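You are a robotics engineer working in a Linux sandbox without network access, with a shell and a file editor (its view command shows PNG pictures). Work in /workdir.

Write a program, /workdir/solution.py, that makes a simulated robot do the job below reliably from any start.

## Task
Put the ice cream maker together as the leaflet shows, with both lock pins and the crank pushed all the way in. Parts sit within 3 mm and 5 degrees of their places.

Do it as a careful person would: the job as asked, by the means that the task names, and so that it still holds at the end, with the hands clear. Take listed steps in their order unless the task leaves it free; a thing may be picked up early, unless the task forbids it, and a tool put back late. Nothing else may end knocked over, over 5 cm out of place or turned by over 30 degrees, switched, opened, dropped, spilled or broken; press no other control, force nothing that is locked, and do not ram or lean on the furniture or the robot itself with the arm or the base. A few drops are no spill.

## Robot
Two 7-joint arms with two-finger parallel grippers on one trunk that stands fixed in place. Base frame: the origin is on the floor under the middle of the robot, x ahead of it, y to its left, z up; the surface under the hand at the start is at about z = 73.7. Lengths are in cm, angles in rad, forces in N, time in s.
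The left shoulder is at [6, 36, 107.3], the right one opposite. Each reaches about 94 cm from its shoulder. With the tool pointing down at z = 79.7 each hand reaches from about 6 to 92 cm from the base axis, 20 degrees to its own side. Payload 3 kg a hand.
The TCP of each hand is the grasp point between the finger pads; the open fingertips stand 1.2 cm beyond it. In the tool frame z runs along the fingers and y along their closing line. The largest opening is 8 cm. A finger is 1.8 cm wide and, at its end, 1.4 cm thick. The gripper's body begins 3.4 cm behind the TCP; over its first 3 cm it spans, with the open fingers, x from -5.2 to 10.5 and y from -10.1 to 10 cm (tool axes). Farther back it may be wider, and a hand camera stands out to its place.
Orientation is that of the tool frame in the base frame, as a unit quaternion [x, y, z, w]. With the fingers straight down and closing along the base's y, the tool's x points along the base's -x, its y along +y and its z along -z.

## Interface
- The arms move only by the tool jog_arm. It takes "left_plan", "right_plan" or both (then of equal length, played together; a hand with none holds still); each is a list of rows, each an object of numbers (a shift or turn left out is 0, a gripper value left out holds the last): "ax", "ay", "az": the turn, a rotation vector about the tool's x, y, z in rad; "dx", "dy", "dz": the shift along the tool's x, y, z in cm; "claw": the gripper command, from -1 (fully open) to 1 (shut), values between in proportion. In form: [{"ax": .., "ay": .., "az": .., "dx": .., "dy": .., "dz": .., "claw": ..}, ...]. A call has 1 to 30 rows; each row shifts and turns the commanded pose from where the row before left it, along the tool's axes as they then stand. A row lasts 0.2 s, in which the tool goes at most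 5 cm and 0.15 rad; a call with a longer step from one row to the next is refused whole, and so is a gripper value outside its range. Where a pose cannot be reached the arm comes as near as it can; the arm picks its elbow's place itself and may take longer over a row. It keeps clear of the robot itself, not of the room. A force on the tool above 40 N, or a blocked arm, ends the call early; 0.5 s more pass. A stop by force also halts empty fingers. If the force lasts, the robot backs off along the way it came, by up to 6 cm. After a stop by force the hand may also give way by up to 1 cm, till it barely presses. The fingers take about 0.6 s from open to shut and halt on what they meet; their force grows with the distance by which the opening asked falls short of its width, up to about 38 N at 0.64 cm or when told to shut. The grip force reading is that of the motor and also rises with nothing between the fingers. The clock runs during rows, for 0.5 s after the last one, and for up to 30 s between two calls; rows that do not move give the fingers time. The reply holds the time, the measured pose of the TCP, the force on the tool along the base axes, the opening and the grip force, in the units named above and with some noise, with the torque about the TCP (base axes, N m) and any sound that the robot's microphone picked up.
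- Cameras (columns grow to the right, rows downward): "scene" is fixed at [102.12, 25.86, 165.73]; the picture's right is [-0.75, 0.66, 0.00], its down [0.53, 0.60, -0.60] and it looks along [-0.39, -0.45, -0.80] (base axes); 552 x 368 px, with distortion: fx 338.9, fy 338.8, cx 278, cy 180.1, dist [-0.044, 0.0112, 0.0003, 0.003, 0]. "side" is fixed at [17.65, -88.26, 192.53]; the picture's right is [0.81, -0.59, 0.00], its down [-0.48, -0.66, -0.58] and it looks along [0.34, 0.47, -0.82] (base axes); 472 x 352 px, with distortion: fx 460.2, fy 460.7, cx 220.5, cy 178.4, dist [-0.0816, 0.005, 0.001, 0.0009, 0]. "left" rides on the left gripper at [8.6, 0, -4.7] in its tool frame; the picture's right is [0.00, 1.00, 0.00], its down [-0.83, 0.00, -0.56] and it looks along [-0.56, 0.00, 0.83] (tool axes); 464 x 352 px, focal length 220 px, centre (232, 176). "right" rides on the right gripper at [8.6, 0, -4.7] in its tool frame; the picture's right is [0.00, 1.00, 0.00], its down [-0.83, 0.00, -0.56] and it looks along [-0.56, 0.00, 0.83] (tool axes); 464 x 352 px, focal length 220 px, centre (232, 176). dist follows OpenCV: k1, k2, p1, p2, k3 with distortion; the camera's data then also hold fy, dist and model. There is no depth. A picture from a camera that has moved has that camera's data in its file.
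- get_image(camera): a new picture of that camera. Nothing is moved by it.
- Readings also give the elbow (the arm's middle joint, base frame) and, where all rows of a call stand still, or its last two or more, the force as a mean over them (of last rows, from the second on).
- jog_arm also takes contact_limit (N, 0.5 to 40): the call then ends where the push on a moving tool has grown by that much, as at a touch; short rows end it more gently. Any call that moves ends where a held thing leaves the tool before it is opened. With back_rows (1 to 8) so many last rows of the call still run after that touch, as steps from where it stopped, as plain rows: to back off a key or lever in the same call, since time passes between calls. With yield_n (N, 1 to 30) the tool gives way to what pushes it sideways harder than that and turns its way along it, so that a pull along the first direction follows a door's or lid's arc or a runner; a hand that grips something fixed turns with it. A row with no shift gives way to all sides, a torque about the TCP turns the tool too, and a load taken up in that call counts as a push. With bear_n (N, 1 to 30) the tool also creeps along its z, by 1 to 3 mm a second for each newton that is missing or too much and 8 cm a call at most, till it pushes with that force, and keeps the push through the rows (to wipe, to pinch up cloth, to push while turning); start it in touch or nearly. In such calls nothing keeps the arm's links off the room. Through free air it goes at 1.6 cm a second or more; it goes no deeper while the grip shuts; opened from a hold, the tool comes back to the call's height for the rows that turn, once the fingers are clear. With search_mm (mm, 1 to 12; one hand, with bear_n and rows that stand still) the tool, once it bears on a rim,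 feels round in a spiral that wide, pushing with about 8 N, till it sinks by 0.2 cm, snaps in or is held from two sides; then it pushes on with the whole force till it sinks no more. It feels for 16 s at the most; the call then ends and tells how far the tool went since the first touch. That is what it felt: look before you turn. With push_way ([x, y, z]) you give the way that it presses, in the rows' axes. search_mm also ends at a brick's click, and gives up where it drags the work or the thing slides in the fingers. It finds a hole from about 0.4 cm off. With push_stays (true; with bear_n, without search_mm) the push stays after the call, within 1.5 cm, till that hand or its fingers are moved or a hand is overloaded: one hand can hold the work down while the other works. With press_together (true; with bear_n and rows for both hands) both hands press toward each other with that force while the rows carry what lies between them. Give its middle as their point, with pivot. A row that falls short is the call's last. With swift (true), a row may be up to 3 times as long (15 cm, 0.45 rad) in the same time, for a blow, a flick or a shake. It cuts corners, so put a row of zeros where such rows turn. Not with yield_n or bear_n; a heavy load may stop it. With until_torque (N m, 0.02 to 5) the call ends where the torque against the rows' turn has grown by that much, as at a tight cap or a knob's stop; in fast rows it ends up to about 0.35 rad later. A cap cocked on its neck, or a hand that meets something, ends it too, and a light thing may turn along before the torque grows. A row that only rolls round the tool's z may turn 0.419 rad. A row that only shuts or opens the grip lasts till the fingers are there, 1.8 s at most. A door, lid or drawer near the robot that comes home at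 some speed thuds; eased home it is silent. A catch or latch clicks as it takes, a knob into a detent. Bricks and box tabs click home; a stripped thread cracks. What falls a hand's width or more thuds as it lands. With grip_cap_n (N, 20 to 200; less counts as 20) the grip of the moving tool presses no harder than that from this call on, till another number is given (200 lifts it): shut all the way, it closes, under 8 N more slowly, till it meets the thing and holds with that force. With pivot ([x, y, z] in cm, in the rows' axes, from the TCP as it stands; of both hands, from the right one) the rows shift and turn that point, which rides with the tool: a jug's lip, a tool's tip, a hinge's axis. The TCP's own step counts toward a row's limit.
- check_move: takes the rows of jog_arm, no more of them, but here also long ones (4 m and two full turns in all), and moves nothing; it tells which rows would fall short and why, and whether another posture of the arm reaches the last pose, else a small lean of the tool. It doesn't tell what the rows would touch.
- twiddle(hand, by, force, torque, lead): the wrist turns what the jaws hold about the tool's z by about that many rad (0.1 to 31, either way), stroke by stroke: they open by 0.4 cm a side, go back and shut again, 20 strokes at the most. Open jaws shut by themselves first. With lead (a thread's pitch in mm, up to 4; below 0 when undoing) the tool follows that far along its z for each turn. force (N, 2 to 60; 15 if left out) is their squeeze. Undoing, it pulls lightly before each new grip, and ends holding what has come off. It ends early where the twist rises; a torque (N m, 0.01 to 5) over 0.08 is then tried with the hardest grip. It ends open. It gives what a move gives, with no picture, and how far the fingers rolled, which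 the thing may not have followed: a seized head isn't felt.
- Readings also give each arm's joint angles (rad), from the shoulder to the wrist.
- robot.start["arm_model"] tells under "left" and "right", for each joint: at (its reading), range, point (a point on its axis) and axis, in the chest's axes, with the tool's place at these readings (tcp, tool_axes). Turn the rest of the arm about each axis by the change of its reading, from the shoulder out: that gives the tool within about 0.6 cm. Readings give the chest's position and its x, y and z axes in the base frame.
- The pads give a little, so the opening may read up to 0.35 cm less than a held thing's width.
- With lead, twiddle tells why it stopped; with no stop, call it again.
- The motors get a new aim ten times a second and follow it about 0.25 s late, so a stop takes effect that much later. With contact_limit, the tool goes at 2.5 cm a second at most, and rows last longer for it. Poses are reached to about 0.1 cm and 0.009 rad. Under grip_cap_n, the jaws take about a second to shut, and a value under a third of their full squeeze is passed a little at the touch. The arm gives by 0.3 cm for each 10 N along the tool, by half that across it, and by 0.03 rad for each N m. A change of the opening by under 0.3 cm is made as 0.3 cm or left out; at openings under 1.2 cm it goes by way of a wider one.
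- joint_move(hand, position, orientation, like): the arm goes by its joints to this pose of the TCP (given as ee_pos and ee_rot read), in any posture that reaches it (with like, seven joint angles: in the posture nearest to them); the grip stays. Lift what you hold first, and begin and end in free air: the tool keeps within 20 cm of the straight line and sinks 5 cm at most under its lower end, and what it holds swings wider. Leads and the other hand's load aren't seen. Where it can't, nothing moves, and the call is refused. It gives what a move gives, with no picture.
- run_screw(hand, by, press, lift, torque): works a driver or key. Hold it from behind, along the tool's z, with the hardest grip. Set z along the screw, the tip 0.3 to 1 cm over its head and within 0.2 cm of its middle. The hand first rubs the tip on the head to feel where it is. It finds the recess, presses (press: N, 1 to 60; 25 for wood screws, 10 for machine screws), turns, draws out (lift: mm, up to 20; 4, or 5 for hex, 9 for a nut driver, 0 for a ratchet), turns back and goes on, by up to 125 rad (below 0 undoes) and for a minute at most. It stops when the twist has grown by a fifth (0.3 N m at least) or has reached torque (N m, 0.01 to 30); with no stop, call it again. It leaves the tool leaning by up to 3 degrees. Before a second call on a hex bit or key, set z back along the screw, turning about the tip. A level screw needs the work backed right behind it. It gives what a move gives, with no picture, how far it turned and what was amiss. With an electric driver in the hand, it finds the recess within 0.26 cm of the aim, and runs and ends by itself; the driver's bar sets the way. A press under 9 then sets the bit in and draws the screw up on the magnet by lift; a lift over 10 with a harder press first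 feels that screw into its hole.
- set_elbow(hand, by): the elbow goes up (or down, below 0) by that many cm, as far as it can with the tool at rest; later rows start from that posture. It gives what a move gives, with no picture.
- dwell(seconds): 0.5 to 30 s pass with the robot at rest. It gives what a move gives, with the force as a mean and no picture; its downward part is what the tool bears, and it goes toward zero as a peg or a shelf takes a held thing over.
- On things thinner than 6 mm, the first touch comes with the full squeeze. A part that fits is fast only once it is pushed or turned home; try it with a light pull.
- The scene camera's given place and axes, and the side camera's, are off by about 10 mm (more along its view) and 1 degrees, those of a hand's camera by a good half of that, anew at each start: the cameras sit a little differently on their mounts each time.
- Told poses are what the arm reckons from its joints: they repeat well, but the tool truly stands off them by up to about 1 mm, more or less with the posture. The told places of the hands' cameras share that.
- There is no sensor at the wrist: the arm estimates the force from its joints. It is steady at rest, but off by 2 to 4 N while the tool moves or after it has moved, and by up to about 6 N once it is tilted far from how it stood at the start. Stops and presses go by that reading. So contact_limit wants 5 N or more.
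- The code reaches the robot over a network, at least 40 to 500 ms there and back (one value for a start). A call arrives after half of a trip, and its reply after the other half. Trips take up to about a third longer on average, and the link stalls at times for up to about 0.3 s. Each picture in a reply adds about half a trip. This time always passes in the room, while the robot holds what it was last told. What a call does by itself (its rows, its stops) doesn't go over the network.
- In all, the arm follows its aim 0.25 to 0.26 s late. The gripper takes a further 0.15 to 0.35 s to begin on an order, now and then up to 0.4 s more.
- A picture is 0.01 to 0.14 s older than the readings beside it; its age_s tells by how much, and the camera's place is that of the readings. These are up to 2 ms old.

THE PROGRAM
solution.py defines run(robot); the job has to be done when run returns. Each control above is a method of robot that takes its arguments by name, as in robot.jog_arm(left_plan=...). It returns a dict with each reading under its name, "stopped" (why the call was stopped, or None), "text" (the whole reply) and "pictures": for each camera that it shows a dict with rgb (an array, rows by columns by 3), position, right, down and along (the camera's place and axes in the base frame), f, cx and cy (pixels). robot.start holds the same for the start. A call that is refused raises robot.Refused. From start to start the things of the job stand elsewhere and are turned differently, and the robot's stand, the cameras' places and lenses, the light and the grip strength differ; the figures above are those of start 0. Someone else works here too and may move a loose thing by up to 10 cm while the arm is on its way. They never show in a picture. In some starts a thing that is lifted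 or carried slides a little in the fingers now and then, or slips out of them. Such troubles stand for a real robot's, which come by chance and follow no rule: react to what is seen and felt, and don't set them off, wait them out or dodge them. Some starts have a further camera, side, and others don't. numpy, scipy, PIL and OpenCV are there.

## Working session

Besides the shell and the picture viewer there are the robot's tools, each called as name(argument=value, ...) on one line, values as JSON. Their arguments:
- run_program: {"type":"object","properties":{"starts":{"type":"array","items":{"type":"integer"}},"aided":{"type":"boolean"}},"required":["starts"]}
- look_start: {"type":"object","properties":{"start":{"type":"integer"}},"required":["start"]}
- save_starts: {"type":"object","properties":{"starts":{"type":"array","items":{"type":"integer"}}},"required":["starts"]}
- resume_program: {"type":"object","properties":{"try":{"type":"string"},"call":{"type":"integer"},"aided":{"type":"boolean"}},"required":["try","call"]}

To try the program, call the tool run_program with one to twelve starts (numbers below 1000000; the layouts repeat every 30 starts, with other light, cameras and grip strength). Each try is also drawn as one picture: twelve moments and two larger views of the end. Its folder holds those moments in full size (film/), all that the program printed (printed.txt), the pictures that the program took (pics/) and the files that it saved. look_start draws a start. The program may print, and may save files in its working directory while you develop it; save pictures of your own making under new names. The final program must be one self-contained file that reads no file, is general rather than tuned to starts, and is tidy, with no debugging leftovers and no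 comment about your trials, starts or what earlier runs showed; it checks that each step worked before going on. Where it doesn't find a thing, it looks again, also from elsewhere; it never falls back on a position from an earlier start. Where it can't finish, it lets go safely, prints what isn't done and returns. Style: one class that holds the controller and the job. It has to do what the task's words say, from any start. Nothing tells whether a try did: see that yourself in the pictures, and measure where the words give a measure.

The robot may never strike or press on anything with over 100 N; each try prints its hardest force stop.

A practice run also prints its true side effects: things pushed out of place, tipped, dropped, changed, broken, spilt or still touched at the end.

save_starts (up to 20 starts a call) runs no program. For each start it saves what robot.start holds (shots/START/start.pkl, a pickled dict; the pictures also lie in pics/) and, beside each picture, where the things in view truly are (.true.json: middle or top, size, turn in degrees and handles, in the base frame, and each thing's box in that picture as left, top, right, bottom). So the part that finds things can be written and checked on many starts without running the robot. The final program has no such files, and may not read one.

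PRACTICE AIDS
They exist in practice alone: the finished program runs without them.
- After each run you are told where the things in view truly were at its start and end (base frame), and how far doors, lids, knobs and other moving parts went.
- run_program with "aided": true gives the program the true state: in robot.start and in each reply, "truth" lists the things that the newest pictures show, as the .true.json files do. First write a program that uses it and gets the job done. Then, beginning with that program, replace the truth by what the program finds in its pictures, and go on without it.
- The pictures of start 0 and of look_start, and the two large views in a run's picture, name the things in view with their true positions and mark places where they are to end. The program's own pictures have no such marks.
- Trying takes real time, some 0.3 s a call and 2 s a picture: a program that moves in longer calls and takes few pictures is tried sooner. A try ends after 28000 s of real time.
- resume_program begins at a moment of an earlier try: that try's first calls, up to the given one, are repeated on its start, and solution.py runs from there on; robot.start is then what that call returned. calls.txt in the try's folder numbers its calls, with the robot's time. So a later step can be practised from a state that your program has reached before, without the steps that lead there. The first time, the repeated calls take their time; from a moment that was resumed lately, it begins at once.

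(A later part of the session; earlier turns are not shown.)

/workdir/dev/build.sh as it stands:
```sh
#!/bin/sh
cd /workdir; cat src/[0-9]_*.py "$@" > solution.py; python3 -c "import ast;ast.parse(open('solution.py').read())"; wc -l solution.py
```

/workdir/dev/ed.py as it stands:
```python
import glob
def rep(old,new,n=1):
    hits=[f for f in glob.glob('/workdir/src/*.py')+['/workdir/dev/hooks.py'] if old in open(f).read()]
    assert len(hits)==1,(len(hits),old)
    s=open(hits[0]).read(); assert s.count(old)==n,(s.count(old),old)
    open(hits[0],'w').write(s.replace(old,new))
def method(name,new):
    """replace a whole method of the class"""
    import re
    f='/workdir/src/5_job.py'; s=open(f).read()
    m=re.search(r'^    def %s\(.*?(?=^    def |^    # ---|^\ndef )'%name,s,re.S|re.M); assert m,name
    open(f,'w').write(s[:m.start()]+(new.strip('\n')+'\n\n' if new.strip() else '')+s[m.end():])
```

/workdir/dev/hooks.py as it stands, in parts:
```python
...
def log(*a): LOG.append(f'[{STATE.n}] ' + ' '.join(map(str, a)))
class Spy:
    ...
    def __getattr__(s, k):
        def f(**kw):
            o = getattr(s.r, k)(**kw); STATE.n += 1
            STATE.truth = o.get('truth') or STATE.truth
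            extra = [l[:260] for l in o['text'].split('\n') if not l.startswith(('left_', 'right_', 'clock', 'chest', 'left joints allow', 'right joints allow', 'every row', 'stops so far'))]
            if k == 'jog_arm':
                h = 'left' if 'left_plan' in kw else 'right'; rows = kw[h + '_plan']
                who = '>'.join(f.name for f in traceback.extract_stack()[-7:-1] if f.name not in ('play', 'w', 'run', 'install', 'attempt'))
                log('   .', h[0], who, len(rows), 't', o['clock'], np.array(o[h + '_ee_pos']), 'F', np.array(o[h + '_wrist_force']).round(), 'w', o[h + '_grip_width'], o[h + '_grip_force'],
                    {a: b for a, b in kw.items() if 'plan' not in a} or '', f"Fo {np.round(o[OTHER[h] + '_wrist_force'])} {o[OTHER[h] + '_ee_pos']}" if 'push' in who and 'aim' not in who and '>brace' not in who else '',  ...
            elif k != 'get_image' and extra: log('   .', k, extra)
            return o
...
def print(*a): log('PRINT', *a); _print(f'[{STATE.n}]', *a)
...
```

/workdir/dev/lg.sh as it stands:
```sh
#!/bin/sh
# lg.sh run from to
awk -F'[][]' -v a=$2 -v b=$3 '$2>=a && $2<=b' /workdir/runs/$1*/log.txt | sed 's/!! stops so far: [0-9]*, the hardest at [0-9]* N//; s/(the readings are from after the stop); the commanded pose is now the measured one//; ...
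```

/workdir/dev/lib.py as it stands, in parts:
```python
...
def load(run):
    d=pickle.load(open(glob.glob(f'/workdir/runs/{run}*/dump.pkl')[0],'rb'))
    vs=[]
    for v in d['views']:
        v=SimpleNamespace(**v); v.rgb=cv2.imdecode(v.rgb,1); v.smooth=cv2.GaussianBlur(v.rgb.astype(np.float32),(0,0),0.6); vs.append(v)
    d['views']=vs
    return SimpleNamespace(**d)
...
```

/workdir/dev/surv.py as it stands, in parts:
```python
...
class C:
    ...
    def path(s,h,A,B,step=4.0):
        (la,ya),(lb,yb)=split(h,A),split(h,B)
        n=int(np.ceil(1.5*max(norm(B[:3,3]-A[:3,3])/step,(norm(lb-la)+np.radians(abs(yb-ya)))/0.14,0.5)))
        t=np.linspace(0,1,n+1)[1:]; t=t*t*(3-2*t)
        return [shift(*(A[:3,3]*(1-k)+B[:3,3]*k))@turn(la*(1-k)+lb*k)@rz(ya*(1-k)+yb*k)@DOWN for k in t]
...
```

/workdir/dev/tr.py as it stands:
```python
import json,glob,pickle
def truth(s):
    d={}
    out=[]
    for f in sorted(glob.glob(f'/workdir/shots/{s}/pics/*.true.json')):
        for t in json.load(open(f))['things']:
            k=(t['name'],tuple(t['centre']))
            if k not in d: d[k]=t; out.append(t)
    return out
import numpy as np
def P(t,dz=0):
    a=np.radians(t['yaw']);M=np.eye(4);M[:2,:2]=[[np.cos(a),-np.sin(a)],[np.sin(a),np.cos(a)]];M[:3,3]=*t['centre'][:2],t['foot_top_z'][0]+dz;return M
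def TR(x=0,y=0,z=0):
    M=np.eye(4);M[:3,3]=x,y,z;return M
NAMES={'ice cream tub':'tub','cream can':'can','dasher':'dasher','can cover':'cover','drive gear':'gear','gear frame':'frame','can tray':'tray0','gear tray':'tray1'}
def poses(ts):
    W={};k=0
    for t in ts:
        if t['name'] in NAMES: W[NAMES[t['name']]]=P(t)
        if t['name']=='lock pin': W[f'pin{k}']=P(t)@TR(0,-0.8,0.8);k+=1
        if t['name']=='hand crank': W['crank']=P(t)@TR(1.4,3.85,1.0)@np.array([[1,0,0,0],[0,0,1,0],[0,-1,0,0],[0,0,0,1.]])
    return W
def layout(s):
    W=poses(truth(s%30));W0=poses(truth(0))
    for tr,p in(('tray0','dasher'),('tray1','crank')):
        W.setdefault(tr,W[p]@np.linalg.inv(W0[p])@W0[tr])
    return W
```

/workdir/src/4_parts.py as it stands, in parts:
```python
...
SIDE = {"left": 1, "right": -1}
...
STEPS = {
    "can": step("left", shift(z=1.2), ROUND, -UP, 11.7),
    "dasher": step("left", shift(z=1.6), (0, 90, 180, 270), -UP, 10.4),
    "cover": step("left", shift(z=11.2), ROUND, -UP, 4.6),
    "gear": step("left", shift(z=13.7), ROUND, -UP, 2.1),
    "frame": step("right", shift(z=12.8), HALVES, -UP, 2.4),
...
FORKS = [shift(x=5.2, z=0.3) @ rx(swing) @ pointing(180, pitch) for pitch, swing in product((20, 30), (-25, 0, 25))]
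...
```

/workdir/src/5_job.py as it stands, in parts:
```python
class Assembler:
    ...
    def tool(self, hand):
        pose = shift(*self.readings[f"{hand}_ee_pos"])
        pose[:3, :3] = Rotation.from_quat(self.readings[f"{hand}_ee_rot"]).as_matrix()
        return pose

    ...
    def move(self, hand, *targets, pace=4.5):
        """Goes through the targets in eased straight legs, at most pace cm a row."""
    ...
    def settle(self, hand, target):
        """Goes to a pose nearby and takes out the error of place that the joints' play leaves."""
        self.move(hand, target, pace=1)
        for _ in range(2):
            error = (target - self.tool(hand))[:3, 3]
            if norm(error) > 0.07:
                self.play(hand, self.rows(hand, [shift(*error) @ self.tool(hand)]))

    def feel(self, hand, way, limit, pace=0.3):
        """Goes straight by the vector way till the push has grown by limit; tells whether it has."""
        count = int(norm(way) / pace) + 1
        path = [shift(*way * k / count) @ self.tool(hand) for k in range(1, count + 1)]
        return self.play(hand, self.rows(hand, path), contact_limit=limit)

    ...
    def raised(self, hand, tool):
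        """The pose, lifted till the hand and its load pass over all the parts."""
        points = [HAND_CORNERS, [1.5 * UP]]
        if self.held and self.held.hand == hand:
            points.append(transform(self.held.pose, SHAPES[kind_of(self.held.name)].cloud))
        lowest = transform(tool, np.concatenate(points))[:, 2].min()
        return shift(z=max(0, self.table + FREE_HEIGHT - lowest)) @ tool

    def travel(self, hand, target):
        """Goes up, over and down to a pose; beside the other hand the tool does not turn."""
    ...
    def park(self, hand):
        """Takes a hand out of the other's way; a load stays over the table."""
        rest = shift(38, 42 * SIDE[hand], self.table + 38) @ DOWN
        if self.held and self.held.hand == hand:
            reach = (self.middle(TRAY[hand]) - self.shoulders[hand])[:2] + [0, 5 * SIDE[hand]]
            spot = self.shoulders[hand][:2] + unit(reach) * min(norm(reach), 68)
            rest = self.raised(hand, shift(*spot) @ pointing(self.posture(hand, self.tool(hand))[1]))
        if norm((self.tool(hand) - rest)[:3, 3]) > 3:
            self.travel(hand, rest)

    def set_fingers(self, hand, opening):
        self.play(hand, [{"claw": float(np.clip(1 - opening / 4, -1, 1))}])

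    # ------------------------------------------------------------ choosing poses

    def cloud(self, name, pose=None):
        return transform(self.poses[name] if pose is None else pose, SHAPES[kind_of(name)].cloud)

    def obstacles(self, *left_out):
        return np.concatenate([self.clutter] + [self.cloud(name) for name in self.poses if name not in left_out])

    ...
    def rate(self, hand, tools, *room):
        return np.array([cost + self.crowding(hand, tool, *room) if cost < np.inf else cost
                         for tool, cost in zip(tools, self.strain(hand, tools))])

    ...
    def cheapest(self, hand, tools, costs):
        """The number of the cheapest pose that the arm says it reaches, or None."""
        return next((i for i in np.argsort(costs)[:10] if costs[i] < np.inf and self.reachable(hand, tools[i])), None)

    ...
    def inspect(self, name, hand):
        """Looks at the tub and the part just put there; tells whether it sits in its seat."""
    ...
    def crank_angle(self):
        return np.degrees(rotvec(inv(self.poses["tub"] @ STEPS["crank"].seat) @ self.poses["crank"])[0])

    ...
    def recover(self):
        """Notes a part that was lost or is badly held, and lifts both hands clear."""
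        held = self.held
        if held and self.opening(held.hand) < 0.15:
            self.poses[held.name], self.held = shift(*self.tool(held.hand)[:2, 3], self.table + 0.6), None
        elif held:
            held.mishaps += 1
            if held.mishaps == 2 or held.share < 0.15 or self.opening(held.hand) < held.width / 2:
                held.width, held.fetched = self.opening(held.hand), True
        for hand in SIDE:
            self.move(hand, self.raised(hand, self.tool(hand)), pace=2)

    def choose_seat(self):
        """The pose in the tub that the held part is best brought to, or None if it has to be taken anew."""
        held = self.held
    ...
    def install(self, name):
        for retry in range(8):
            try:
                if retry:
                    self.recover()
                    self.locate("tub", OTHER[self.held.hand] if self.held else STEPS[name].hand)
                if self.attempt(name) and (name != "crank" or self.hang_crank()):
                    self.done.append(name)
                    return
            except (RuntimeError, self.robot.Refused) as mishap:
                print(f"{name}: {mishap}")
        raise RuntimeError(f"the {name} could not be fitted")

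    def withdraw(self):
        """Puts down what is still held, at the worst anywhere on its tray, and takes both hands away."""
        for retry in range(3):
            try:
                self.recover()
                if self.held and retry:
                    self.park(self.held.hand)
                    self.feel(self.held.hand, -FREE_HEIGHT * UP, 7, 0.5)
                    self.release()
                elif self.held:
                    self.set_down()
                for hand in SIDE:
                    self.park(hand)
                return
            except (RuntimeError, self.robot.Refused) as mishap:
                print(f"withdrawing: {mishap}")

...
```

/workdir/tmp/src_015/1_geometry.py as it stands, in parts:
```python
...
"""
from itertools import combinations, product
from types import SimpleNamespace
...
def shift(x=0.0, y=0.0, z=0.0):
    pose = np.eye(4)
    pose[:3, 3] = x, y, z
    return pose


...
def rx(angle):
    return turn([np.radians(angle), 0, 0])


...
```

```bash
cd /workdir; sh dev/lg.sh 023_start191 677 790 270 | grep -v "look_at>\|refit ok" 
```

```text
[677] ATTEMPT crank t=1417.8
[681] refit FAIL crank n=1 v=2 share 0.24 moved 1.11 err [-0.72 0.49 2.75] yaw -7.4 tilt 86.5/26
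[687] . r press_in>brace>park>travel>move 19 t 1468.3 [ 37.98 -41.98 110.77] F [-2. -1. 1.] w 1.76 0.1 
[689] . l press_in>brace>set_fingers 1 t 1469.6 [ 37.92 42.07 110.89] F [ 4. 1. -2.] w 0.0 26.0 
[690] . l press_in>brace>travel>move 18 t 1474.0 [53.26 31.14 91.13] F [3. 0. 0.] w 0.0 25.7 
[692] . l press_in>brace>move 3 t 1476.1 [53.66 30.81 88.07] F [ 3. -0. -3.] w 0.0 26.2 
[693] . l press_in>brace>settle>move 2 t 1477.3 [54.21 30.05 88.16] F [ 2. 0. -3.] w 0.0 26.6 
[694] . r press_in>set_fingers 1 t 1478.5 [ 37.99 -41.96 110.77] F [-1. 0. 1.] w 0.0 28.6 
[695] . r press_in>travel>move 30 t 1485.4 [71.26 5.22 96.74] F [-1. 2. 5.] w 0.0 28.6 
[696] . r press_in>travel>move 5 t 1487.2 [72.04 6.44 90.6 ] F [0. 0. 2.] w 0.0 28.2 
[697] . r press_in>push_home>feel 23 t 1492.6 [69.36 9.91 90.58] F [ 10. -14. 1.] w 0.0 28.9 {'cl': 30} Fo [-5. 12. -4.] [54.01, 30.57, 88.11] 
[698] . r press_in>push_home>feel 26 t 1498.7 [67.67 12.18 90.65] F [ 13. -19. 4.] w 0.0 29.4 {'cl': 12} Fo [-6. 15. -4.] [53.96, 30.68, 88.12] 
[699] . r press_in>push_home>move 6 t 1500.8 [67.95 11.76 90.23] F [ 4. -8. -2.] w 0.0 28.5 Fo [-0. 7. -4.] [54.1, 30.36, 88.12] 
[700] . r press_in>move 18 t 1505.2 [72.01 6.69 90.95] F [0. 0. 5.] w 0.0 28.8 
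[701] . l press_in>unbrace>move 4 t 1506.8 [53.28 31.26 88.16] F [ 5. -1. -3.] w 0.0 26.0 
[707] INSPECT crank False [-0.08 0.71 2.37] [-0.08 -0.72 0.27]
[708] . l <lambda>>recover>move 1 t 1548.8 [ 37.99 42.03 110.95] F [ 3. -0. -1.] w 0.0 25.9 
[709] . r <lambda>>recover>move 1 t 1549.8 [ 61.4 9.72 101.23] F [-2. -0. 4.] w 0.0 28.0 
[713] ATTEMPT crank t=1556.7
[719] . r press_in>brace>park>travel>move 19 t 1570.3 [ 37.96 -41.91 111.11] F [-2. -1. 2.] w 0.0 28.7 
[721] . l press_in>brace>set_fingers 1 t 1571.6 [ 37.99 42.03 110.95] F [ 2. -0. -2.] w 0.0 26.0 
[722] . l press_in>brace>travel>move 19 t 1576.4 [54. 31.65 91.27] F [ 3. 1. -3.] w 0.0 26.0 
[724] . l press_in>brace>move 3 t 1578.5 [54.19 31.1 88.11] F [ 2. -1. -2.] w 0.0 26.2 
[725] . l press_in>brace>settle>move 2 t 1579.8 [54.63 30.32 88.17] F [ 3. 0. -2.] w 0.0 26.0 
[726] . l press_in>brace>settle 1 t 1580.8 [54.64 30.32 88.17] F [ 3. 0. -2.] w 0.0 25.8 
[727] . r press_in>set_fingers 1 t 1581.8 [ 37.97 -41.9 111.11] F [-3. 0. 1.] w 0.0 28.8 
[728] . r press_in>travel>move 30 t 1588.6 [67.18 7.83 96.85] F [-0. 0. 3.] w 0.0 28.3 
[729] . r press_in>travel>move 4 t 1590.4 [67.54 8.45 90.84] F [-0. -0. 2.] w 0.0 28.8 
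[730] . r press_in>push_home>feel 5 t 1592.3 [67.02 9.37 90.84] F [ 0. -3. 2.] w 0.0 29.0 {'cl': 30} Fo [ 3. 0. -2.] [54.72, 30.3, 88.16] 
[731] . r press_in>push_home>feel 25 t 1595.7 [67.06 9.49 90.93] F [ 2. -5. 3.] w 0.0 28.2 {'cl': 12} Fo [ 3. 0. -1.] [54.69, 30.42, 88.15] !! stopped in row 13 (right hand): the force on the tool changed by as much as was asked; the commanded pose now lies on the row's
[732] . r press_in>push_home>move 2 t 1596.9 [67.03 9.44 90.81] F [ 1. -2. 2.] w 0.0 29.0 Fo [ 3. 0. -1.] [54.68, 30.45, 88.14] 
[733] . r press_in>move 3 t 1598.3 [67.36 8.53 90.7 ] F [-1. -1. 3.] w 0.0 28.6 
[734] . l press_in>unbrace>move 4 t 1600.0 [53.94 31.75 88.12] F [ 4. -1. -3.] w 0.0 25.8 
[739] INSPECT crank True [-0.06 0.29 1.05] [-0.06 -0.17 0.25]
[741] . r <lambda>>hang_crank>set_fingers 1 t 1641.7 [61.55 12.32 99.33] F [ 0. -2. 2.] w 4.0 0.0 
[742] . r <lambda>>hang_crank>travel>move 21 t 1646.7 [64.58 2.72 87.61] F [-1. 1. 2.] w 4.0 0.0 
[743] . r <lambda>>hang_crank>feel 14 t 1650.4 [65.21 4.82 84.06] F [-1. -1. 3.] w 4.0 0.0 {'cl': 7} 
[744] . r <lambda>>hang_crank>set_fingers 1 t 1651.8 [65.21 4.82 84.07] F [-1. -1. 3.] w 2.4 0.0 
[745] . r <lambda>>hang_crank>move 12 t 1655.0 [68.7 6.72 83.01] F [-2. -2. 4.] w 2.4 0.2 
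[746] . r <lambda>>hang_crank>settle>move 1 t 1656.1 [68.56 6.81 82.98] F [-2. -2. 4.] w 2.4 0.6 
[747] . r <lambda>>hang_crank>settle 1 t 1657.2 [68.72 6.8 82.96] F [-2. -3. 3.] w 2.4 0.3 
[748] . r <lambda>>hang_crank>set_fingers 1 t 1658.6 [68.72 6.8 82.97] F [-1. -2. 3.] w 4.02 0.1 
[749] . r <lambda>>hang_crank>move 4 t 1660.2 [68.08 4.79 86.34] F [-1. -1. 2.] w 4.02 0.0 
[754] INSPECT crank True [-0.1 0.1 1.45] [-0.1 0.12 -0.07]
[755] . l <lambda>>recover>move 1 t 1697.9 [ 38.01 41.95 111.07] F [ 4. 0. -4.] w 0.0 26.4 
[756] . r <lambda>>recover>move 1 t 1699.0 [61.7 12.4 99.41] F [-1. -1. 0.] w 4.02 0.0 
[760] ATTEMPT crank t=1705.6
[766] . r press_in>brace>park>travel>move 20 t 1719.4 [ 37.88 -41.93 110.94] F [-4. -1. 1.] w 4.02 0.2 
[768] . l press_in>brace>set_fingers 1 t 1720.7 [ 38.02 41.94 111.07] F [ 3. 0. -4.] w 0.0 26.0 
[769] . l press_in>brace>travel>move 19 t 1725.4 [53.84 31.48 91.26] F [ 3. -0. -2.] w 0.0 26.1 
[771] . l press_in>brace>move 3 t 1727.7 [54.22 31.23 88.16] F [ 5. -0. -2.] w 0.0 26.0 
[772] . l press_in>brace>settle>move 2 t 1728.8 [54.64 30.47 88.28] F [ 3. 0. -4.] w 0.0 25.8 
[773] . l press_in>brace>settle 1 t 1729.8 [54.66 30.3 88.18] F [ 3. -1. -4.] w 0.0 25.8 
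[774] . l press_in>brace>settle 1 t 1730.9 [54.72 30.41 88.18] F [ 2. -1. -4.] w 0.0 25.6 
[775] . r press_in>set_fingers 1 t 1732.3 [ 37.9 -41.95 110.93] F [-1. -1. 2.] w 0.0 28.3 
[776] . r press_in>travel>move 30 t 1739.1 [66.65 8.05 96.39] F [-1. -0. 2.] w 0.0 28.1 
[777] . r press_in>travel>move 4 t 1741.0 [66.92 8.78 90.52] F [0. 0. 4.] w 0.0 28.0 
[778] . r press_in>push_home>feel 4 t 1742.6 [66.72 9.26 90.64] F [ 3. -3. 4.] w 0.0 28.0 {'cl': 30} Fo [ 4. -1. -2.] [54.73, 30.38, 88.19] 
[779] . r press_in>push_home>feel 26 t 1746.0 [66.7 9.37 90.62] F [ 3. -6. 4.] w 0.0 28.0 {'cl': 12} Fo [ 2. -0. -3.] [54.62, 30.7, 88.2] !! stopped in row 13 (right hand): the force on the tool changed by as much as was asked; the commanded pose now lies on the row's l
[780] . r press_in>push_home>move 2 t 1747.3 [66.63 9.26 90.57] F [ 2. -1. 2.] w 0.0 27.9 Fo [ 3. -0. -3.] [54.63, 30.71, 88.19] 
[781] . r press_in>move 3 t 1748.7 [67.11 8.81 90.78] F [0. 2. 2.] w 0.0 28.0 
[782] . l press_in>unbrace>move 4 t 1750.3 [53.81 31.99 88.14] F [ 4. -1. -4.] w 0.0 26.0 
[784] PRINT crank: the right arm did not get where it should
[785] . l <lambda>>recover>move 1 t 1759.8 [ 38.06 42.01 111.04] F [ 4. -0. -4.] w 0.0 25.7 
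[786] . r <lambda>>recover>move 1 t 1760.8 [64.28 10.83 97.51] F [-1. 0. 3.] w 0.0 28.8 
[787] PRINT crank: the right arm did not get where it should
[788] . l <lambda>>recover>move 1 t 1763.2 [ 38.06 42.01 111.04] F [ 4. -0. -4.] w 0.0 25.6 
[789] . r <lambda>>recover>move 1 t 1764.3 [64.26 10.88 97.61] F [-1. -0. 3.] w 0.0 28.1 
[790] PRINT crank: the right arm did not get where it should
```

```bash
cd /workdir; sh dev/lg.sh 023_start191 783 787 600;  sh dev/lg.sh 023_start191 799 810 400; sh dev/lg.sh 023_start191 750 754 300; grep -E "^(784|787) " runs/023_start191/calls.txt | cut -c1-300
```

```text
[783] . l inspect>look_at>park>travel>move 20 t 1755.1 [ 38.05 42.01 111.05] F [ 4. 0. -3.] w 0.0 25.7 
[784] . r inspect>look_at>travel>move 30 t 1758.7 [64.3 10.81 97.48] F [-1. -0. 3.] w 0.0 28.1 !! right hand out of reach, approached as far as the arm can: row 14 (row 14: joint 1 at its end (1 is at the shoulder); short by 0.7 cm and 0.105 rad)
[784] PRINT crank: the right arm did not get where it should
[785] . l <lambda>>recover>move 1 t 1759.8 [ 38.06 42.01 111.04] F [ 4. -0. -4.] w 0.0 25.7 
[786] . r <lambda>>recover>move 1 t 1760.8 [64.28 10.83 97.51] F [-1. 0. 3.] w 0.0 28.8 
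[787] . r locate>look_at>travel>move 19 t 1762.2 [64.25 10.89 97.6 ] F [-1. -0. 3.] w 0.0 28.4 !! right hand out of reach, approached as far as the arm can: row 3 (row 3: joint 1 at its end (1 is at the shoulder); short by 0.4 cm and 0.035 rad)
[787] PRINT crank: the right arm did not get where it should
[799] . r locate>look_at>travel>move 18 t 1776.0 [63.81 10.88 97.77] F [-2. -1. 3.] w 0.0 28.4 !! right hand out of reach, approached as far as the arm can: row 3 (row 3: joint 1 at its end (1 is at the shoulder); short by 0.5 cm and 0.035 rad)
[799] PRINT crank: the right arm did not get where it should
[799] PRINT Stopped: the crank could not be fitted. Not done: crank
[800] . l work>withdraw>recover>move 1 t 1777.0 [ 38.06 42.01 111.04] F [ 4. -0. -4.] w 0.0 25.7 
[801] . r work>withdraw>recover>move 1 t 1778.0 [63.8 10.89 97.77] F [-2. -1. 3.] w 0.0 28.7 
[802] . r withdraw>park>travel>move 22 t 1783.2 [ 38.13 -42.12 110.85] F [-2. -2. 2.] w 0.0 28.5 
[750] . r inspect>look_at>travel>move 30 t 1667.0 [59.47 14.75 99.39] F [-1. -2. 1.] w 4.02 0.2 
[751] . r inspect>look_at>travel>move 2 t 1668.3 [59.48 14.75 99.42] F [-1. -2. 1.] w 4.02 0.1 
[753] . r inspect>look_at>travel>move 12 t 1672.0 [61.7 12.4 99.42] F [-1. -1. 0.] w 4.02 0.1 
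[754] refit ok framed tub n=1 v=2 share 0.48 moved 0.11 err [0.07 0.03 0.04] yaw -0.1 tilt 0.0/0
[754] refit ok crank n=265 v=2 share 0.49 moved 0.17 err [0.03 0.03 0.01] yaw 0.3 tilt 3.8/86
[754] INSPECT crank True [-0.1 0.1 1.45] [-0.1 0.12 -0.07]
784 1758.7 s jog_arm
787 1762.2 s jog_arm
```

```bash
cd /workdir/dev; cat > /workdir/tmp/j.py <<'EOF'
import sys; sys.path.insert(0,'/workdir/dev')
from lib import *
s=pickle.load(open(sorted(glob.glob('/workdir/shots/*/start.pkl'))[0],'rb'))
for h in SIDE: print(h,np.array(s['arm_model'][h]['range']).round(2).tolist())
for r in ['020_start191','022_start191','023_start191']:
    d=pickle.load(open(f'/workdir/runs/{r}/dump.pkl','rb'))
    for n,b in d['snaps'].items():
        x=pickle.loads(b)['readings']; print(r,n,np.array(x['right_ee_pos']),np.array(x['right_joint angles']),np.array(x['right_elbow']))
EOF
python3 /workdir/tmp/j.py; cd ..; grep -h "out of reach\|fall short\|would meet" runs/01[5-9]*/log.txt runs/02*/log.txt | sed 's/  */ /g' | grep -o "joint [0-9] at its end\|would meet [a-z ]*\|beyond[a-z ]*\|stretched[a-z ]*" | sort | uniq -c
```

```text
left [[-2.86, 2.86], [-1.73, 1.73], [-2.86, 2.86], [0.1, 3.04], [-2.86, 2.86], [-0.58, 3.12], [-3.65, 2.08]]
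right [[-2.86, 2.86], [-1.73, 1.73], [-2.86, 2.86], [0.1, 3.04], [-2.86, 2.86], [-0.58, 3.12], [-3.65, 2.08]]
020_start191 32 [ 55.21  -7.54 108.19] [-0.04  0.06  0.61  1.99 -0.21  1.1   0.1 ] [ 14.69 -31.6  138.48]
020_start191 70 [ 37.99 -42.02 111.19] [-0.28 -0.74  0.08  2.63  0.05  1.25 -0.24] [ -8.59 -31.08 136.09]
020_start191 91 [ 38.   -42.01 111.19] [-0.28 -0.74  0.08  2.63  0.05  1.25 -0.24] [ -8.59 -31.08 136.09]
020_start191 111 [ 37.99 -42.01 111.19] [-0.28 -0.74  0.08  2.63  0.05  1.25 -0.24] [ -8.59 -31.08 136.09]
020_start191 127 [ 37.99 -42.01 111.19] [-0.28 -0.74  0.08  2.63  0.05  1.25 -0.24] [ -8.59 -31.08 136.09]
020_start191 146 [ 37.99 -42.01 111.19] [-0.28 -0.74  0.08  2.63  0.05  1.25 -0.24] [ -8.59 -31.08 136.09]
020_start191 164 [ 38.   -42.01 111.19] [-0.28 -0.74  0.08  2.63  0.05  1.25 -0.24] [ -8.59 -31.08 136.09]
020_start191 180 [ 38.   -42.01 111.19] [-0.28 -0.74  0.08  2.63  0.05  1.25 -0.24] [ -8.59 -31.08 136.09]
020_start191 196 [ 38.   -42.01 111.19] [-0.28 -0.74  0.08  2.63  0.05  1.25 -0.24] [ -8.59 -31.08 136.09]
020_start191 214 [ 37.99 -42.02 111.19] [-0.28 -0.74  0.08  2.63  0.05  1.25 -0.24] [ -8.59 -31.08 136.09]
020_start191 233 [ 90.45 -16.53  99.17] [ 0.04  0.97  0.34  0.98 -0.4   0.76  0.24] [ 36.3  -32.12 118.71]
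020_start191 246 [ 60.19   5.78 100.51] [ 0.17  0.55  0.6   1.58 -0.33  1.11 -0.3 ] [ 27.09 -27.71 130.81]
020_start191 263 [ 90.47 -16.38  99.07] [ 0.09  0.96  0.25  0.98 -0.31  0.75  0.21] [ 36.19 -31.2  118.81]
020_start191 276 [ 60.31   5.71 100.39] [ 0.24  0.52  0.5   1.58 -0.27  1.09 -0.34] [ 26.39 -26.89 131.09]
020_start191 294 [ 90.7  -16.58  99.07] [ 0.14  0.96  0.16  0.96 -0.23  0.75  0.18] [ 36.1  -30.4  118.71]
020_start191 308 [ 60.22   5.74 100.47] [ 0.33  0.5   0.39  1.59 -0.2   1.08 -0.37] [ 25.59 -25.89 131.41]
020_start191 324 [ 90.75 -16.3   99.33] [ 0.18  0.97  0.08  0.94 -0.11  0.76  0.1 ] [ 35.99 -29.7  118.52]
020_start191 337 [ 60.27   5.72 100.53] [ 0.4   0.49  0.3   1.58 -0.15  1.09 -0.4 ] [ 25.07 -25.19 131.5 ]
020_start191 353 [ 90.73 -16.22  99.07] [ 0.22  0.96  0.02  0.95 -0.04  0.74  0.07] [ 35.89 -29.11 118.49]
020_start191 373 [61.94 10.17 99.3 ] [ 0.49  0.64  0.27  1.36 -0.17  1.15 -0.37] [ 27.2 -22.1 127.9]
020_start191 389 [63.63 -7.21 96.02] [ 0.36  0.33  0.11  1.99 -0.09  0.63  0.18] [ 22.5  -28.8  134.61]
020_start191 419 [63.75  6.17 99.46] [ 0.44  0.59  0.25  1.43 -0.15  1.12 -0.38] [ 27.11 -23.81 128.98]
020_start191 435 [ 65.47 -12.87  95.87] [ 0.28  0.32  0.09  2.   -0.06  0.64  0.06] [ 22.79 -30.3  134.81]
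020_start191 464 [59.39 12.4  99.42] [ 0.5   0.63  0.32  1.39 -0.2   1.15 -0.36] [ 26.7 -21.8 128.2]
020_start191 480 [ 76.2  -16.    95.93] [ 0.2   0.58  0.09  1.57 -0.06  0.82 -0.  ] [ 29.59 -30.4  129.1 ]
020_start191 510 [ 71.67 -18.25  95.97] [ 0.13  0.51  0.15  1.65 -0.07  0.99 -0.36] [ 28.29 -31.8  130.8 ]
020_start191 544 [65.12  3.79 97.3 ] [ 0.38  0.61  0.28  1.47 -0.17  1.07 -0.38] [ 28.09 -24.89 128.7 ]
020_start191 578 [ 60.69   6.51 101.72] [ 0.23  0.7   0.66  1.3  -0.46  1.44 -0.23] [ 29.51 -25.4  127.41]
020_start191 667 [ 65.08   3.77 102.66] [-1.92 -0.64  2.3   1.51  0.61  1.11 -0.85] [ 19.81 -16.09 129.3 ]
022_start191 578 [ 60.69   6.51 101.72] [ 0.23  0.7   0.66  1.3  -0.46  1.44 -0.23] [ 29.51 -25.4  127.41]
022_start191 613 [70.79 -3.77 98.  ] [-0.15  0.78  0.86  1.44 -0.68  1.14 -0.86] [ 32.68 -33.8  125.9 ]
022_start191 626 [ 58.56  12.82 100.49] [ 0.17  0.74  0.81  1.38 -0.55  1.24 -0.21] [ 30.2  -25.72 126.7 ]
022_start191 642 [66.49  7.31 95.98] [ 0.01  1.09  1.02  1.08 -0.56  1.4  -1.67] [ 36.   -28.7  118.09]
022_start191 677 [ 58.32  13.01 100.58] [ 0.2   0.72  0.77  1.39 -0.51  1.22 -0.22] [ 29.61 -25.31 127.09]
022_start191 705 [ 58.31  13.04 100.46] [ 0.05  0.86  1.04  1.37 -0.74  1.31 -0.12] [ 32.32 -27.5  124.71]
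022_start191 733 [ 58.34  13.05 100.52] [-1.89 -0.69  2.45  1.39  0.46  1.21 -0.73] [ 18.92 -13.8  127.49]
022_start191 761 [ 58.41  13.02 100.48] [-1.89 -0.7   2.45  1.39  0.46  1.21 -0.72] [ 18.91 -13.79 127.4 ]
022_start191 789 [ 58.41  13.   100.52] [-1.88 -0.71  2.43  1.38  0.48  1.22 -0.73] [ 18.82 -13.61 127.31]
022_start191 817 [ 58.38  13.08 100.55] [-1.87 -0.71  2.41  1.39  0.49  1.22 -0.74] [ 18.59 -13.5  127.31]
023_start191 677 [ 58.32  13.01 100.58] [ 0.2   0.72  0.77  1.39 -0.51  1.22 -0.22] [ 29.61 -25.31 127.09]
023_start191 713 [ 57.96  12.67 100.48] [ 0.6   0.57  0.2   1.45 -0.12  1.12 -0.43] [ 24.7  -21.29 129.59]
023_start191 760 [ 57.67  12.52 100.57] [ 1.11  0.6  -0.47  1.45  0.29  1.16 -0.64] [ 20.   -16.19 129.22]
      6 joint 1 at its end
      1 stretched
      8 would meet the other arm
```

```bash
cd /workdir/dev; cat > /workdir/tmp/j.py <<'EOF'
import sys; sys.path.insert(0,'/workdir/dev')
from lib import *
for r in sorted(glob.glob('/workdir/runs/01[67]*/dump.pkl'))+['/workdir/runs/020_start191/dump.pkl']:
    d=pickle.load(open(r,'rb'))
    X=[pickle.loads(b)['readings'] for b in d['snaps'].values()]
    for h in SIDE: print(r[14:26],h[0],' '.join(f"{x[h+'_joint angles'][2]:.1f}"+('p' if x[h+'_ee_pos'][0]<39 else '') for x in X))
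EOF
python3 /workdir/tmp/j.py; cd ..;  grep "would meet" runs/01[5-9]*/log.txt runs/02*/log.txt | sed 's/  */ /g' | cut -c1-330
```

```text
runs/016_start181/log.txt:[334] . check_move ['right hand would fall short: row 5, 6, 7, 8, 9 (row 5: the arm would meet the other arm; short by 4.7 cm and 0.035 rad; another posture of the arm reaches the last pose)']
runs/016_start181/log.txt:[335] . check_move ['right hand would fall short: row 4, 5, 6, 7, 8, 9 (row 4: the arm would meet the other arm; short by 0.4 cm and 0.0 rad; another posture of the arm reaches the last pose)']
runs/016_start181/log.txt:[336] . check_move ['right hand would fall short: row 4, 5, 6, 7, 8, 9 (row 4: the arm would meet the other arm; short by 2.6 cm and 0.052 rad; another posture of the arm reaches the last pose)']
runs/016_start181/log.txt:[337] . check_move ['right hand would fall short: row 4, 5, 6, 7, 8, 9 (row 4: the arm would meet the other arm; short by 4.2 cm and 0.105 rad; another posture of the arm reaches the last pose)']
runs/016_start181/log.txt:[338] . check_move ['right hand would fall short: row 3, 4, 5, 6, 7, 8, 9 (row 3: the arm would meet the other arm; short by 0.8 cm and 0.035 rad; another posture of the arm reaches the last pose)']
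runs/016_start188/log.txt:[333] . r push_in>aim>travel>move 30 t 633.3 [52.65 17.16 97.97] F [-2. -2. -0.] w 1.44 32.4 !! right hand out of reach, approached as far as the arm can: row 27 (row 27: the arm would meet the other arm; short by 0.9 cm and 0.0 rad)
runs/016_start188/log.txt:[341] . check_move ['right hand would fall short: row 5, 6, 7, 8, 9 (row 5: the arm would meet the other arm; short by 5.3 cm and 0.035 rad; no clear posture reaches the last pose from here; it does with the tool turned by [-0.227, -0.087, -0.087] rad about the base axes)']
runs/016_start188/log.txt:[342] . check_move ['right hand would fall short: row 4, 5, 6, 7, 8, 9 (row 4: the arm would meet the other arm; short by 2.3 cm and 0.017 rad; another posture of the arm reaches the last pose)']Traceback (most recent call last):
  File "/workdir/tmp/j.py", line 5, in <module>
    X=[pickle.loads(b)['readings'] for b in d['snaps'].values()]
                                            ~^^^^^^^^^
KeyError: 'snaps'
```

```bash
cd /workdir; cat > tmp/e.py <<'EOF'
import sys; sys.path.insert(0,'dev')
from ed import *
rep('''            self.travel(hand, rest)
''','''            self.travel(hand, rest)
            self.unwind(hand)

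    def unwind(self, hand):
        """Takes out the twist that the upper arm gathers over many moves, before it runs a joint into its stop."""
        if abs(self.readings[f"{hand}_joint angles"][2]) > 0.4:
            with suppress(self.robot.Refused):
                self.readings = self.robot.joint_move(
                    hand=hand, position=self.readings[f"{hand}_ee_pos"], orientation=self.readings[f"{hand}_ee_rot"],
                    like=self.robot.start[f"{hand}_joint angles"])
''')
rep('from itertools import','from contextlib import suppress\nfrom itertools import')
method('hang_crank','''    def lead_handle(self):
        """Leads the crank's handle to the bottom, loosely between the fingers."""
        job, angle = STEPS["crank"], self.crank_angle()
        hand, hub = job.hand, self.poses["tub"] @ job.seat
        arcs = [hub @ rx(a) @ shift(z=-7.5) @ rx(-a) for a in np.linspace(angle, -1.5 * np.sign(angle), 5)]
        tools = arcs[-1] @ np.array(FORKS)
        best = self.cheapest(hand, tools, self.rate(hand, tools, 4, self.obstacles("crank"), self.cloud("crank", hub)))
        if best is None:
            raise RuntimeError("the hand cannot get at the crank's handle")
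        self.set_fingers(hand, 4)
        self.travel(hand, arcs[0] @ FORKS[best] @ shift(z=-4))
        self.feel(hand, (arcs[0] @ FORKS[best] - self.tool(hand))[:3, 3], 7)
        self.set_fingers(hand, 2.4)
        self.move(hand, *(pose @ FORKS[best] for pose in arcs[1:]), pace=0.6)
        self.settle(hand, tools[best])
        self.set_fingers(hand, 4)
        self.move(hand, self.tool(hand) @ shift(z=-4), pace=1.5)

    def hang_crank(self):
        """Turns the crank till it hangs as the leaflet shows it; tells whether it does and still sits home."""
        for _ in range(3):
            if abs(self.crank_angle()) < 2.5:
                break
            self.lead_handle()
            if not self.inspect("crank", STEPS["crank"].hand):
                return False
        return abs(self.crank_angle()) < 3.5
''')
rep('''            self.hang_crank()
        except''','''        except''')
rep('''and lifts both hands clear."""''','''and takes both hands away."""''')
rep('''            self.move(hand, self.raised(hand, self.tool(hand)), pace=2)
''','''            self.move(hand, self.raised(hand, self.tool(hand)), pace=2)
        for hand in SIDE:
            self.park(hand)
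''')
rep("""'w', o[h + '_grip_width'], o[h + '_grip_force'],""","""'w', o[h + '_grip_width'], o[h + '_grip_force'], 'j', round(o[h + '_joint angles'][2], 1),""")
rep("""elif k != 'get_image' and extra: log('   .', k, extra)""","""elif k == 'joint_move': log('UNWIND', kw['hand'], STATE.job.readings[kw['hand'] + '_joint angles'], o[kw['hand'] + '_joint angles'], extra)
            elif k != 'get_image' and extra: log('   .', k, extra)""")
EOF
python3 tmp/e.py; sh dev/build.sh dev/hooks.py
```

```text
1489 solution.py
```

run_program(starts=[193,195], aided=true)

```text
start 193: the program ran to its end; ended at 1819 s after 680 calls; force stops 0; side effects: none; picture: runs/024_start193/film.png
truly, at the start (base frame, cm): ice cream tub middle [79.6, -0.3, 82.5], turned -129.0 degrees; cream can middle [68.4, 38.3, 80.9], turned 117.0 degrees; dasher middle [70.2, 26.5, 82.6], turned -95.0 degrees; can cover middle [82.2, 37.0, 76.8], turned 117.0 degrees; drive gear middle [84.6, 25.2, 76.1], turned -95.0 degrees; gear frame middle [85.3, -40.9, 78.2], turned -84.0 degrees; lock pin middle [67.0, -23.2, 76.3], turned -89.0 degrees; lock pin middle [67.1, -29.2, 76.3], turned -89.0 degrees; hand crank middle [72.0, -33.9, 76.5], turned -89.0 degrees; can tray middle [78.2, 32.3, 76.3], turned -95.0 degrees; gear tray middle [75.8, -31.6, 75.7], turned -89.0 degrees
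truly, at the end (base frame, cm): ice cream tub middle [68.4, 4.1, 82.5], turned -44.0 degrees; cream can middle [68.3, 4.0, 81.5], turned 106.0 degrees; dasher middle [68.4, 4.1, 83.6], turned -134.0 degrees; can cover middle [68.4, 4.0, 87.4], turned 64.0 degrees; drive gear middle [68.3, 4.0, 89.2], turned -141.0 degrees; gear frame middle [68.3, 4.0, 90.6], turned -44.0 degrees; lock pin middle [73.5, -2.2, 88.9], turned -44.0 degrees; lock pin middle [61.9, 9.1, 88.9], turned -45.0 degrees; hand crank middle [73.8, -4.0, 95.5], turned -45.0 degrees
[167] cover: the cover slipped out of the fingers
[190] cover: the cover slipped out of the fingers
[497] crank: the crank is nowhere to be seen
[526] crank: the crank is nowhere to be seen
[557] crank: the crank is nowhere to be seen
[587] crank: the crank is nowhere to be seen
[616] crank: the crank is nowhere to be seen
[647] crank: the crank is nowhere to be seen
[677] crank: the crank is nowhere to be seen
[677] Stopped: the crank could not be fitted. Not done: crank
cpu 1032 pics 209 done 7

start 195: the program ran to its end; ended at 1530 s after 591 calls; force stops 0; side effects: none; picture: runs/024_start195/film.png
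truly, at the start (base frame, cm): ice cream tub middle [80.6, 0.2, 80.7], turned 79.0 degrees; cream can middle [66.4, 35.1, 79.1], turned 5.0 degrees; dasher middle [64.7, 25.9, 80.8], turned -86.0 degrees; can cover middle [80.9, 38.0, 74.9], turned -54.0 degrees; drive gear middle [79.1, 27.0, 74.3], turned -86.0 degrees; gear frame middle [85.4, -33.9, 76.6], turned -87.0 degrees; lock pin middle [71.6, -19.1, 74.5], turned -101.0 degrees; lock pin middle [70.4, -25.0, 74.5], turned -101.0 degrees; hand crank middle [74.2, -30.6, 74.7], turned -101.0 degrees; can tray middle [71.7, 32.9, 74.5], turned -86.0 degrees
truly, at the end (base frame, cm): ice cream tub middle [66.1, 5.1, 80.7], turned -36.0 degrees; cream can middle [66.1, 5.0, 79.7], turned 61.0 degrees; dasher middle [66.2, 5.0, 81.8], turned -126.0 degrees; can cover middle [66.1, 5.1, 85.5], turned -120.0 degrees; drive gear middle [66.2, 5.1, 87.4], turned -122.0 degrees; gear frame middle [66.1, 5.0, 88.8], turned -36.0 degrees; lock pin middle [72.1, -0.5, 87.0], turned -36.0 degrees; lock pin middle [59.0, 9.0, 87.0], turned -35.0 degrees; hand crank middle [72.6, -2.3, 93.5], turned -36.0 degrees
[408] crank: the crank is nowhere to be seen
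[438] crank: the crank is nowhere to be seen
[468] crank: the crank is nowhere to be seen
[498] crank: the crank is nowhere to be seen
[528] crank: the crank is nowhere to be seen
[558] crank: the crank is nowhere to be seen
[587] crank: the crank is nowhere to be seen
[587] Stopped: the crank could not be fitted. Not done: crank
cpu 999 pics 187 done 7
```

```bash
cd /workdir; grep -E "ATTEMPT|SLIDE|INSPECT|PRINT|SETDOWN|HANDOVER|UNWIND" runs/024_start195/log.txt | head -32 | cut -c1-200; sh dev/lg.sh 024_start195 335 385 250 | grep -v "look_at>\|take_hold\|brace>"
```

```text
[32] ATTEMPT can t=66.7
[32] SLIDE [80.64  0.18] 80 -> [64.14  4.68] -40 [0.  1.3 0.  0.  0.  0.  0.1 0.4 0.4 1.7 0.  0.4 0.4 1.3 0.  0.4 0.4 0.6 0. ]
[84] INSPECT can True [0.18 0.03 0.54] [0.07 0.04 0.18]
[84] ATTEMPT dasher t=185.9
[121] INSPECT dasher True [0.05 0.1  0.12] [0.04 0.08 0.05]
[121] ATTEMPT cover t=237.6
[154] INSPECT cover True [0.15 0.09 1.12] [-0.01  0.1   0.15]
[154] ATTEMPT gear t=289.1
[186] INSPECT gear True [0.1  0.21 0.08] [-0.01  0.21  0.1 ]
[186] ATTEMPT frame t=338.2
[223] INSPECT frame True [0.03 0.06 1.45] [ 0.01 -0.01  0.03]
[223] ATTEMPT pin 1 t=401.4
[274] INSPECT pin 1 True [0.01 0.09 0.43] [-0.05 -0.01 -0.08]
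[274] ATTEMPT pin 2 t=491.9
[321] INSPECT pin 2 True [-0.1   0.07  0.87] [ 0.06  0.1  -0.06]
[321] ATTEMPT crank t=578.3
[365] INSPECT crank True [-0.04  0.13  0.59] [-0.04 -0.11 -0.07]
[379] INSPECT crank False [-0.04  0.13  0.59] [-0.04 -0.11 -0.07]
[386] ATTEMPT crank t=744.6
[408] PRINT crank: the crank is nowhere to be seen
[412] UNWIND right [-0.822, -0.864, 0.518, 2.618, 0.398, 1.337, -0.564] [-0.164, -0.74, -0.017, 2.635, -0.01, 1.248, -0.171] []
[416] ATTEMPT crank t=858.3
[438] PRINT crank: the crank is nowhere to be seen
[445] ATTEMPT crank t=971.5
[451] UNWIND right [-0.864, -0.88, 0.548, 2.616, 0.426, 1.346, -0.592] [-0.162, -0.749, -0.019, 2.644, -0.014, 1.236, -0.169] []
[468] PRINT crank: the crank is nowhere to be seen
[475] ATTEMPT crank t=1085.5
[490] UNWIND left [0.346, -0.82, -0.438, 2.623, -0.328, 1.304, 0.12] [-0.175, -0.744, -0.012, 2.641, -0.007, 1.241, -0.187] []
[498] PRINT crank: the crank is nowhere to be seen
[502] UNWIND right [-0.902, -0.902, 0.576, 2.615, 0.454, 1.363, -0.616] [-0.157, -0.745, -0.023, 2.641, -0.014, 1.243, -0.162] []
[506] ATTEMPT crank t=1202.7
[528] PRINT crank: the crank is nowhere to be seen
[335] . r pick>move 5 t 602.0 [ 75.99 -32.74 78.14] F [-1. 1. -3.] w 0.77 24.9 j 0.1 
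[336] . r pick>move 8 t 604.2 [ 76.04 -32.72 96.26] F [-1. 1. -3.] w 0.77 25.0 j 0.2 
[337] held crank n=31 v=1 share 0.50 moved 0.12 err [-0.04 -0.04 -0.15] yaw -0.3 tilt 94.1/1 inhand [-1.89 0.38 1. ]
[337] SEAT
[342] refit ok framed tub n=1 v=1 share 0.44 moved 0.09 err [ 0.04 0.09 -0.09] yaw -1.0 tilt 0.0/0
[346] . r push_in>aim>travel>move 17 t 618.1 [ 79.94 -11.31 94.98] F [-2. -0. -3.] w 0.77 24.9 j 0.5 
[347] held crank n=1 v=1 share 0.41 moved 0.16 err [ 0.17 0.06 -0.32] yaw -0.3 tilt 91.3/4 inhand [-1.86 0.23 0.96]
[348] . r push_in>aim>move 3 t 619.5 [76.38 -5.52 94.87] F [-1. -1. -3.] w 0.77 24.7 j 0.5 
[349] held crank n=1 v=1 share 0.41 moved 0.06 err [ 0.17 0.04 -0.25] yaw -0.1 tilt 90.4/3 inhand [-1.82 0.27 0.95]
[349] refit ok framed tub n=1 v=2 share 0.48 moved 0.18 err [ 0.01 -0.08 -0.04] yaw -1.0 tilt 0.0/0
[350] . r push_in>aim>move 4 t 621.6 [79.1 -7.61 90.85] F [-0. -0. -2.] w 0.77 24.5 j 0.5 
[351] held crank n=1 v=1 share 0.46 moved 0.25 err [-0.01 -0.08 0. ] yaw -0.3 tilt 91.7/2 inhand [-1.6 0.32 0.83]
[352] . r push_in>aim>settle>move 1 t 622.5 [78.98 -7.36 90.84] F [-0. -0. -2.] w 0.77 25.0 j 0.5 
[353] . r push_in>aim>settle 1 t 623.3 [78.93 -7.25 90.78] F [-0. 0. -3.] w 0.77 24.7 j 0.5 
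[354] . r push_in>start_in>feel 27 t 629.3 [77.31 -6.33 90.98] F [10. -8. -1.] w 0.77 24.7 j 0.5 {'cl': 18.9} Fo [-6. 7. -1.] [56.47, 11.95, 88.16] 
[355] . r push_in>push_home>feel 20 t 633.9 [73.35 -3.46 91.05] F [ 11. -10. -1.] w 0.77 24.7 j 0.5 {'cl': 30} Fo [-8. 7. -1.] [56.46, 12.02, 88.15] 
[356] . r push_in>push_home>feel 26 t 637.7 [72.73 -3.25 91.27] F [ 3. -2. -4.] w 0.77 25.2 j 0.5 {'cl': 12} Fo [-1. 3. -1.] [56.3, 12.17, 88.02] !! stopped in row 16 (right hand): the force on the tool changed by as much as was asked; the commanded 
[357] . r push_in>push_home>move 1 t 638.5 [72.73 -3.24 91.27] F [ 3. -2. -4.] w 0.77 25.3 j 0.5 Fo [-1. 3. -1.] [56.29, 12.2, 88.01] 
[358] release short -0.58
[359] . r push_in>release>set_fingers 1 t 641.5 [72.71 -3.2 91.32] F [-2. 2. -2.] w 1.79 0.0 j 0.5 Fo [ 1. 1. -1.] [55.07, 13.1, 87.99] 
[360] . r push_in>release>move 5 t 643.1 [72.81 -4.22 95.29] F [-2. 2. -2.] w 1.79 0.0 j 0.5 Fo [ 1. 1. -1.] [55.07, 13.09, 88.0] 
[365] refit ok framed tub n=1 v=2 share 0.43 moved 0.31 err [ 0.03 -0.08 -0.13] yaw 0.2 tilt 0.0/0
[365] refit ok crank n=265 v=2 share 0.61 moved 0.14 err [-0.07 -0.04 -0.11] yaw 0.5 tilt 77.6/13
[365] INSPECT crank True [-0.04 0.13 0.59] [-0.04 -0.11 -0.07]
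[367] . r hang_crank>lead_handle>set_fingers 1 t 676.6 [67.69 -1.61 99.52] F [-2. 0. -2.] w 3.97 0.1 j 0.5 
[368] . r hang_crank>lead_handle>travel>move 26 t 682.4 [ 73.43 -12.97 92.36] F [-2. 0. -2.] w 3.97 0.1 j 1.0 
[369] . r hang_crank>lead_handle>feel 14 t 685.8 [ 73.28 -11.03 88.82] F [-3. -1. -1.] w 3.97 0.1 j 0.9 {'cl': 7} 
[370] . r hang_crank>lead_handle>set_fingers 1 t 687.0 [ 73.29 -11.04 88.81] F [-3. -1. -1.] w 2.37 0.1 j 0.9 
[371] . r hang_crank>lead_handle>move 28 t 693.2 [77.97 -5.19 82.83] F [-3. -2. -2.] w 2.43 1.6 j 0.8 
[372] . r hang_crank>lead_handle>settle>move 1 t 694.0 [78.03 -5.08 83. ] F [-2. -2. -4.] w 2.43 0.6 j 0.8 
[373] . r hang_crank>lead_handle>set_fingers 1 t 696.0 [78.05 -5.06 83.04] F [-2. 1. -1.] w 4.0 0.1 j 0.8 
[374] . r hang_crank>lead_handle>move 4 t 697.5 [77.99 -7.15 86.42] F [-4. -0. -4.] w 4.06 1.5 j 0.9 
[379] refit ok framed tub n=1 v=2 share 0.44 moved 0.83 err [ 0.03 -0.08 -0.15] yaw 0.4 tilt 0.0/0
[379] refit FAIL crank n=265 v=2 share 0.13 moved 0.18 err [ 5.51 0.98 -6.7 ] yaw -0.7 tilt 30.5/57
[379] INSPECT crank False [-0.04 0.13 0.59] [-0.04 -0.11 -0.07]
[380] . l work>recover>move 1 t 731.9 [ 38. 42.01 111.07] F [ 2. 1. -2.] w 0.0 13.8 j 0.1 
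[381] . r work>recover>move 1 t 732.7 [67.29 -1.83 99.44] F [-1. 2. -2.] w 4.0 0.0 j 0.4 
[382] . r recover>park>travel>move 18 t 736.9 [ 38.07 -42.09 110.88] F [-1. 1. -3.] w 4.0 0.2 j 0.1 
```

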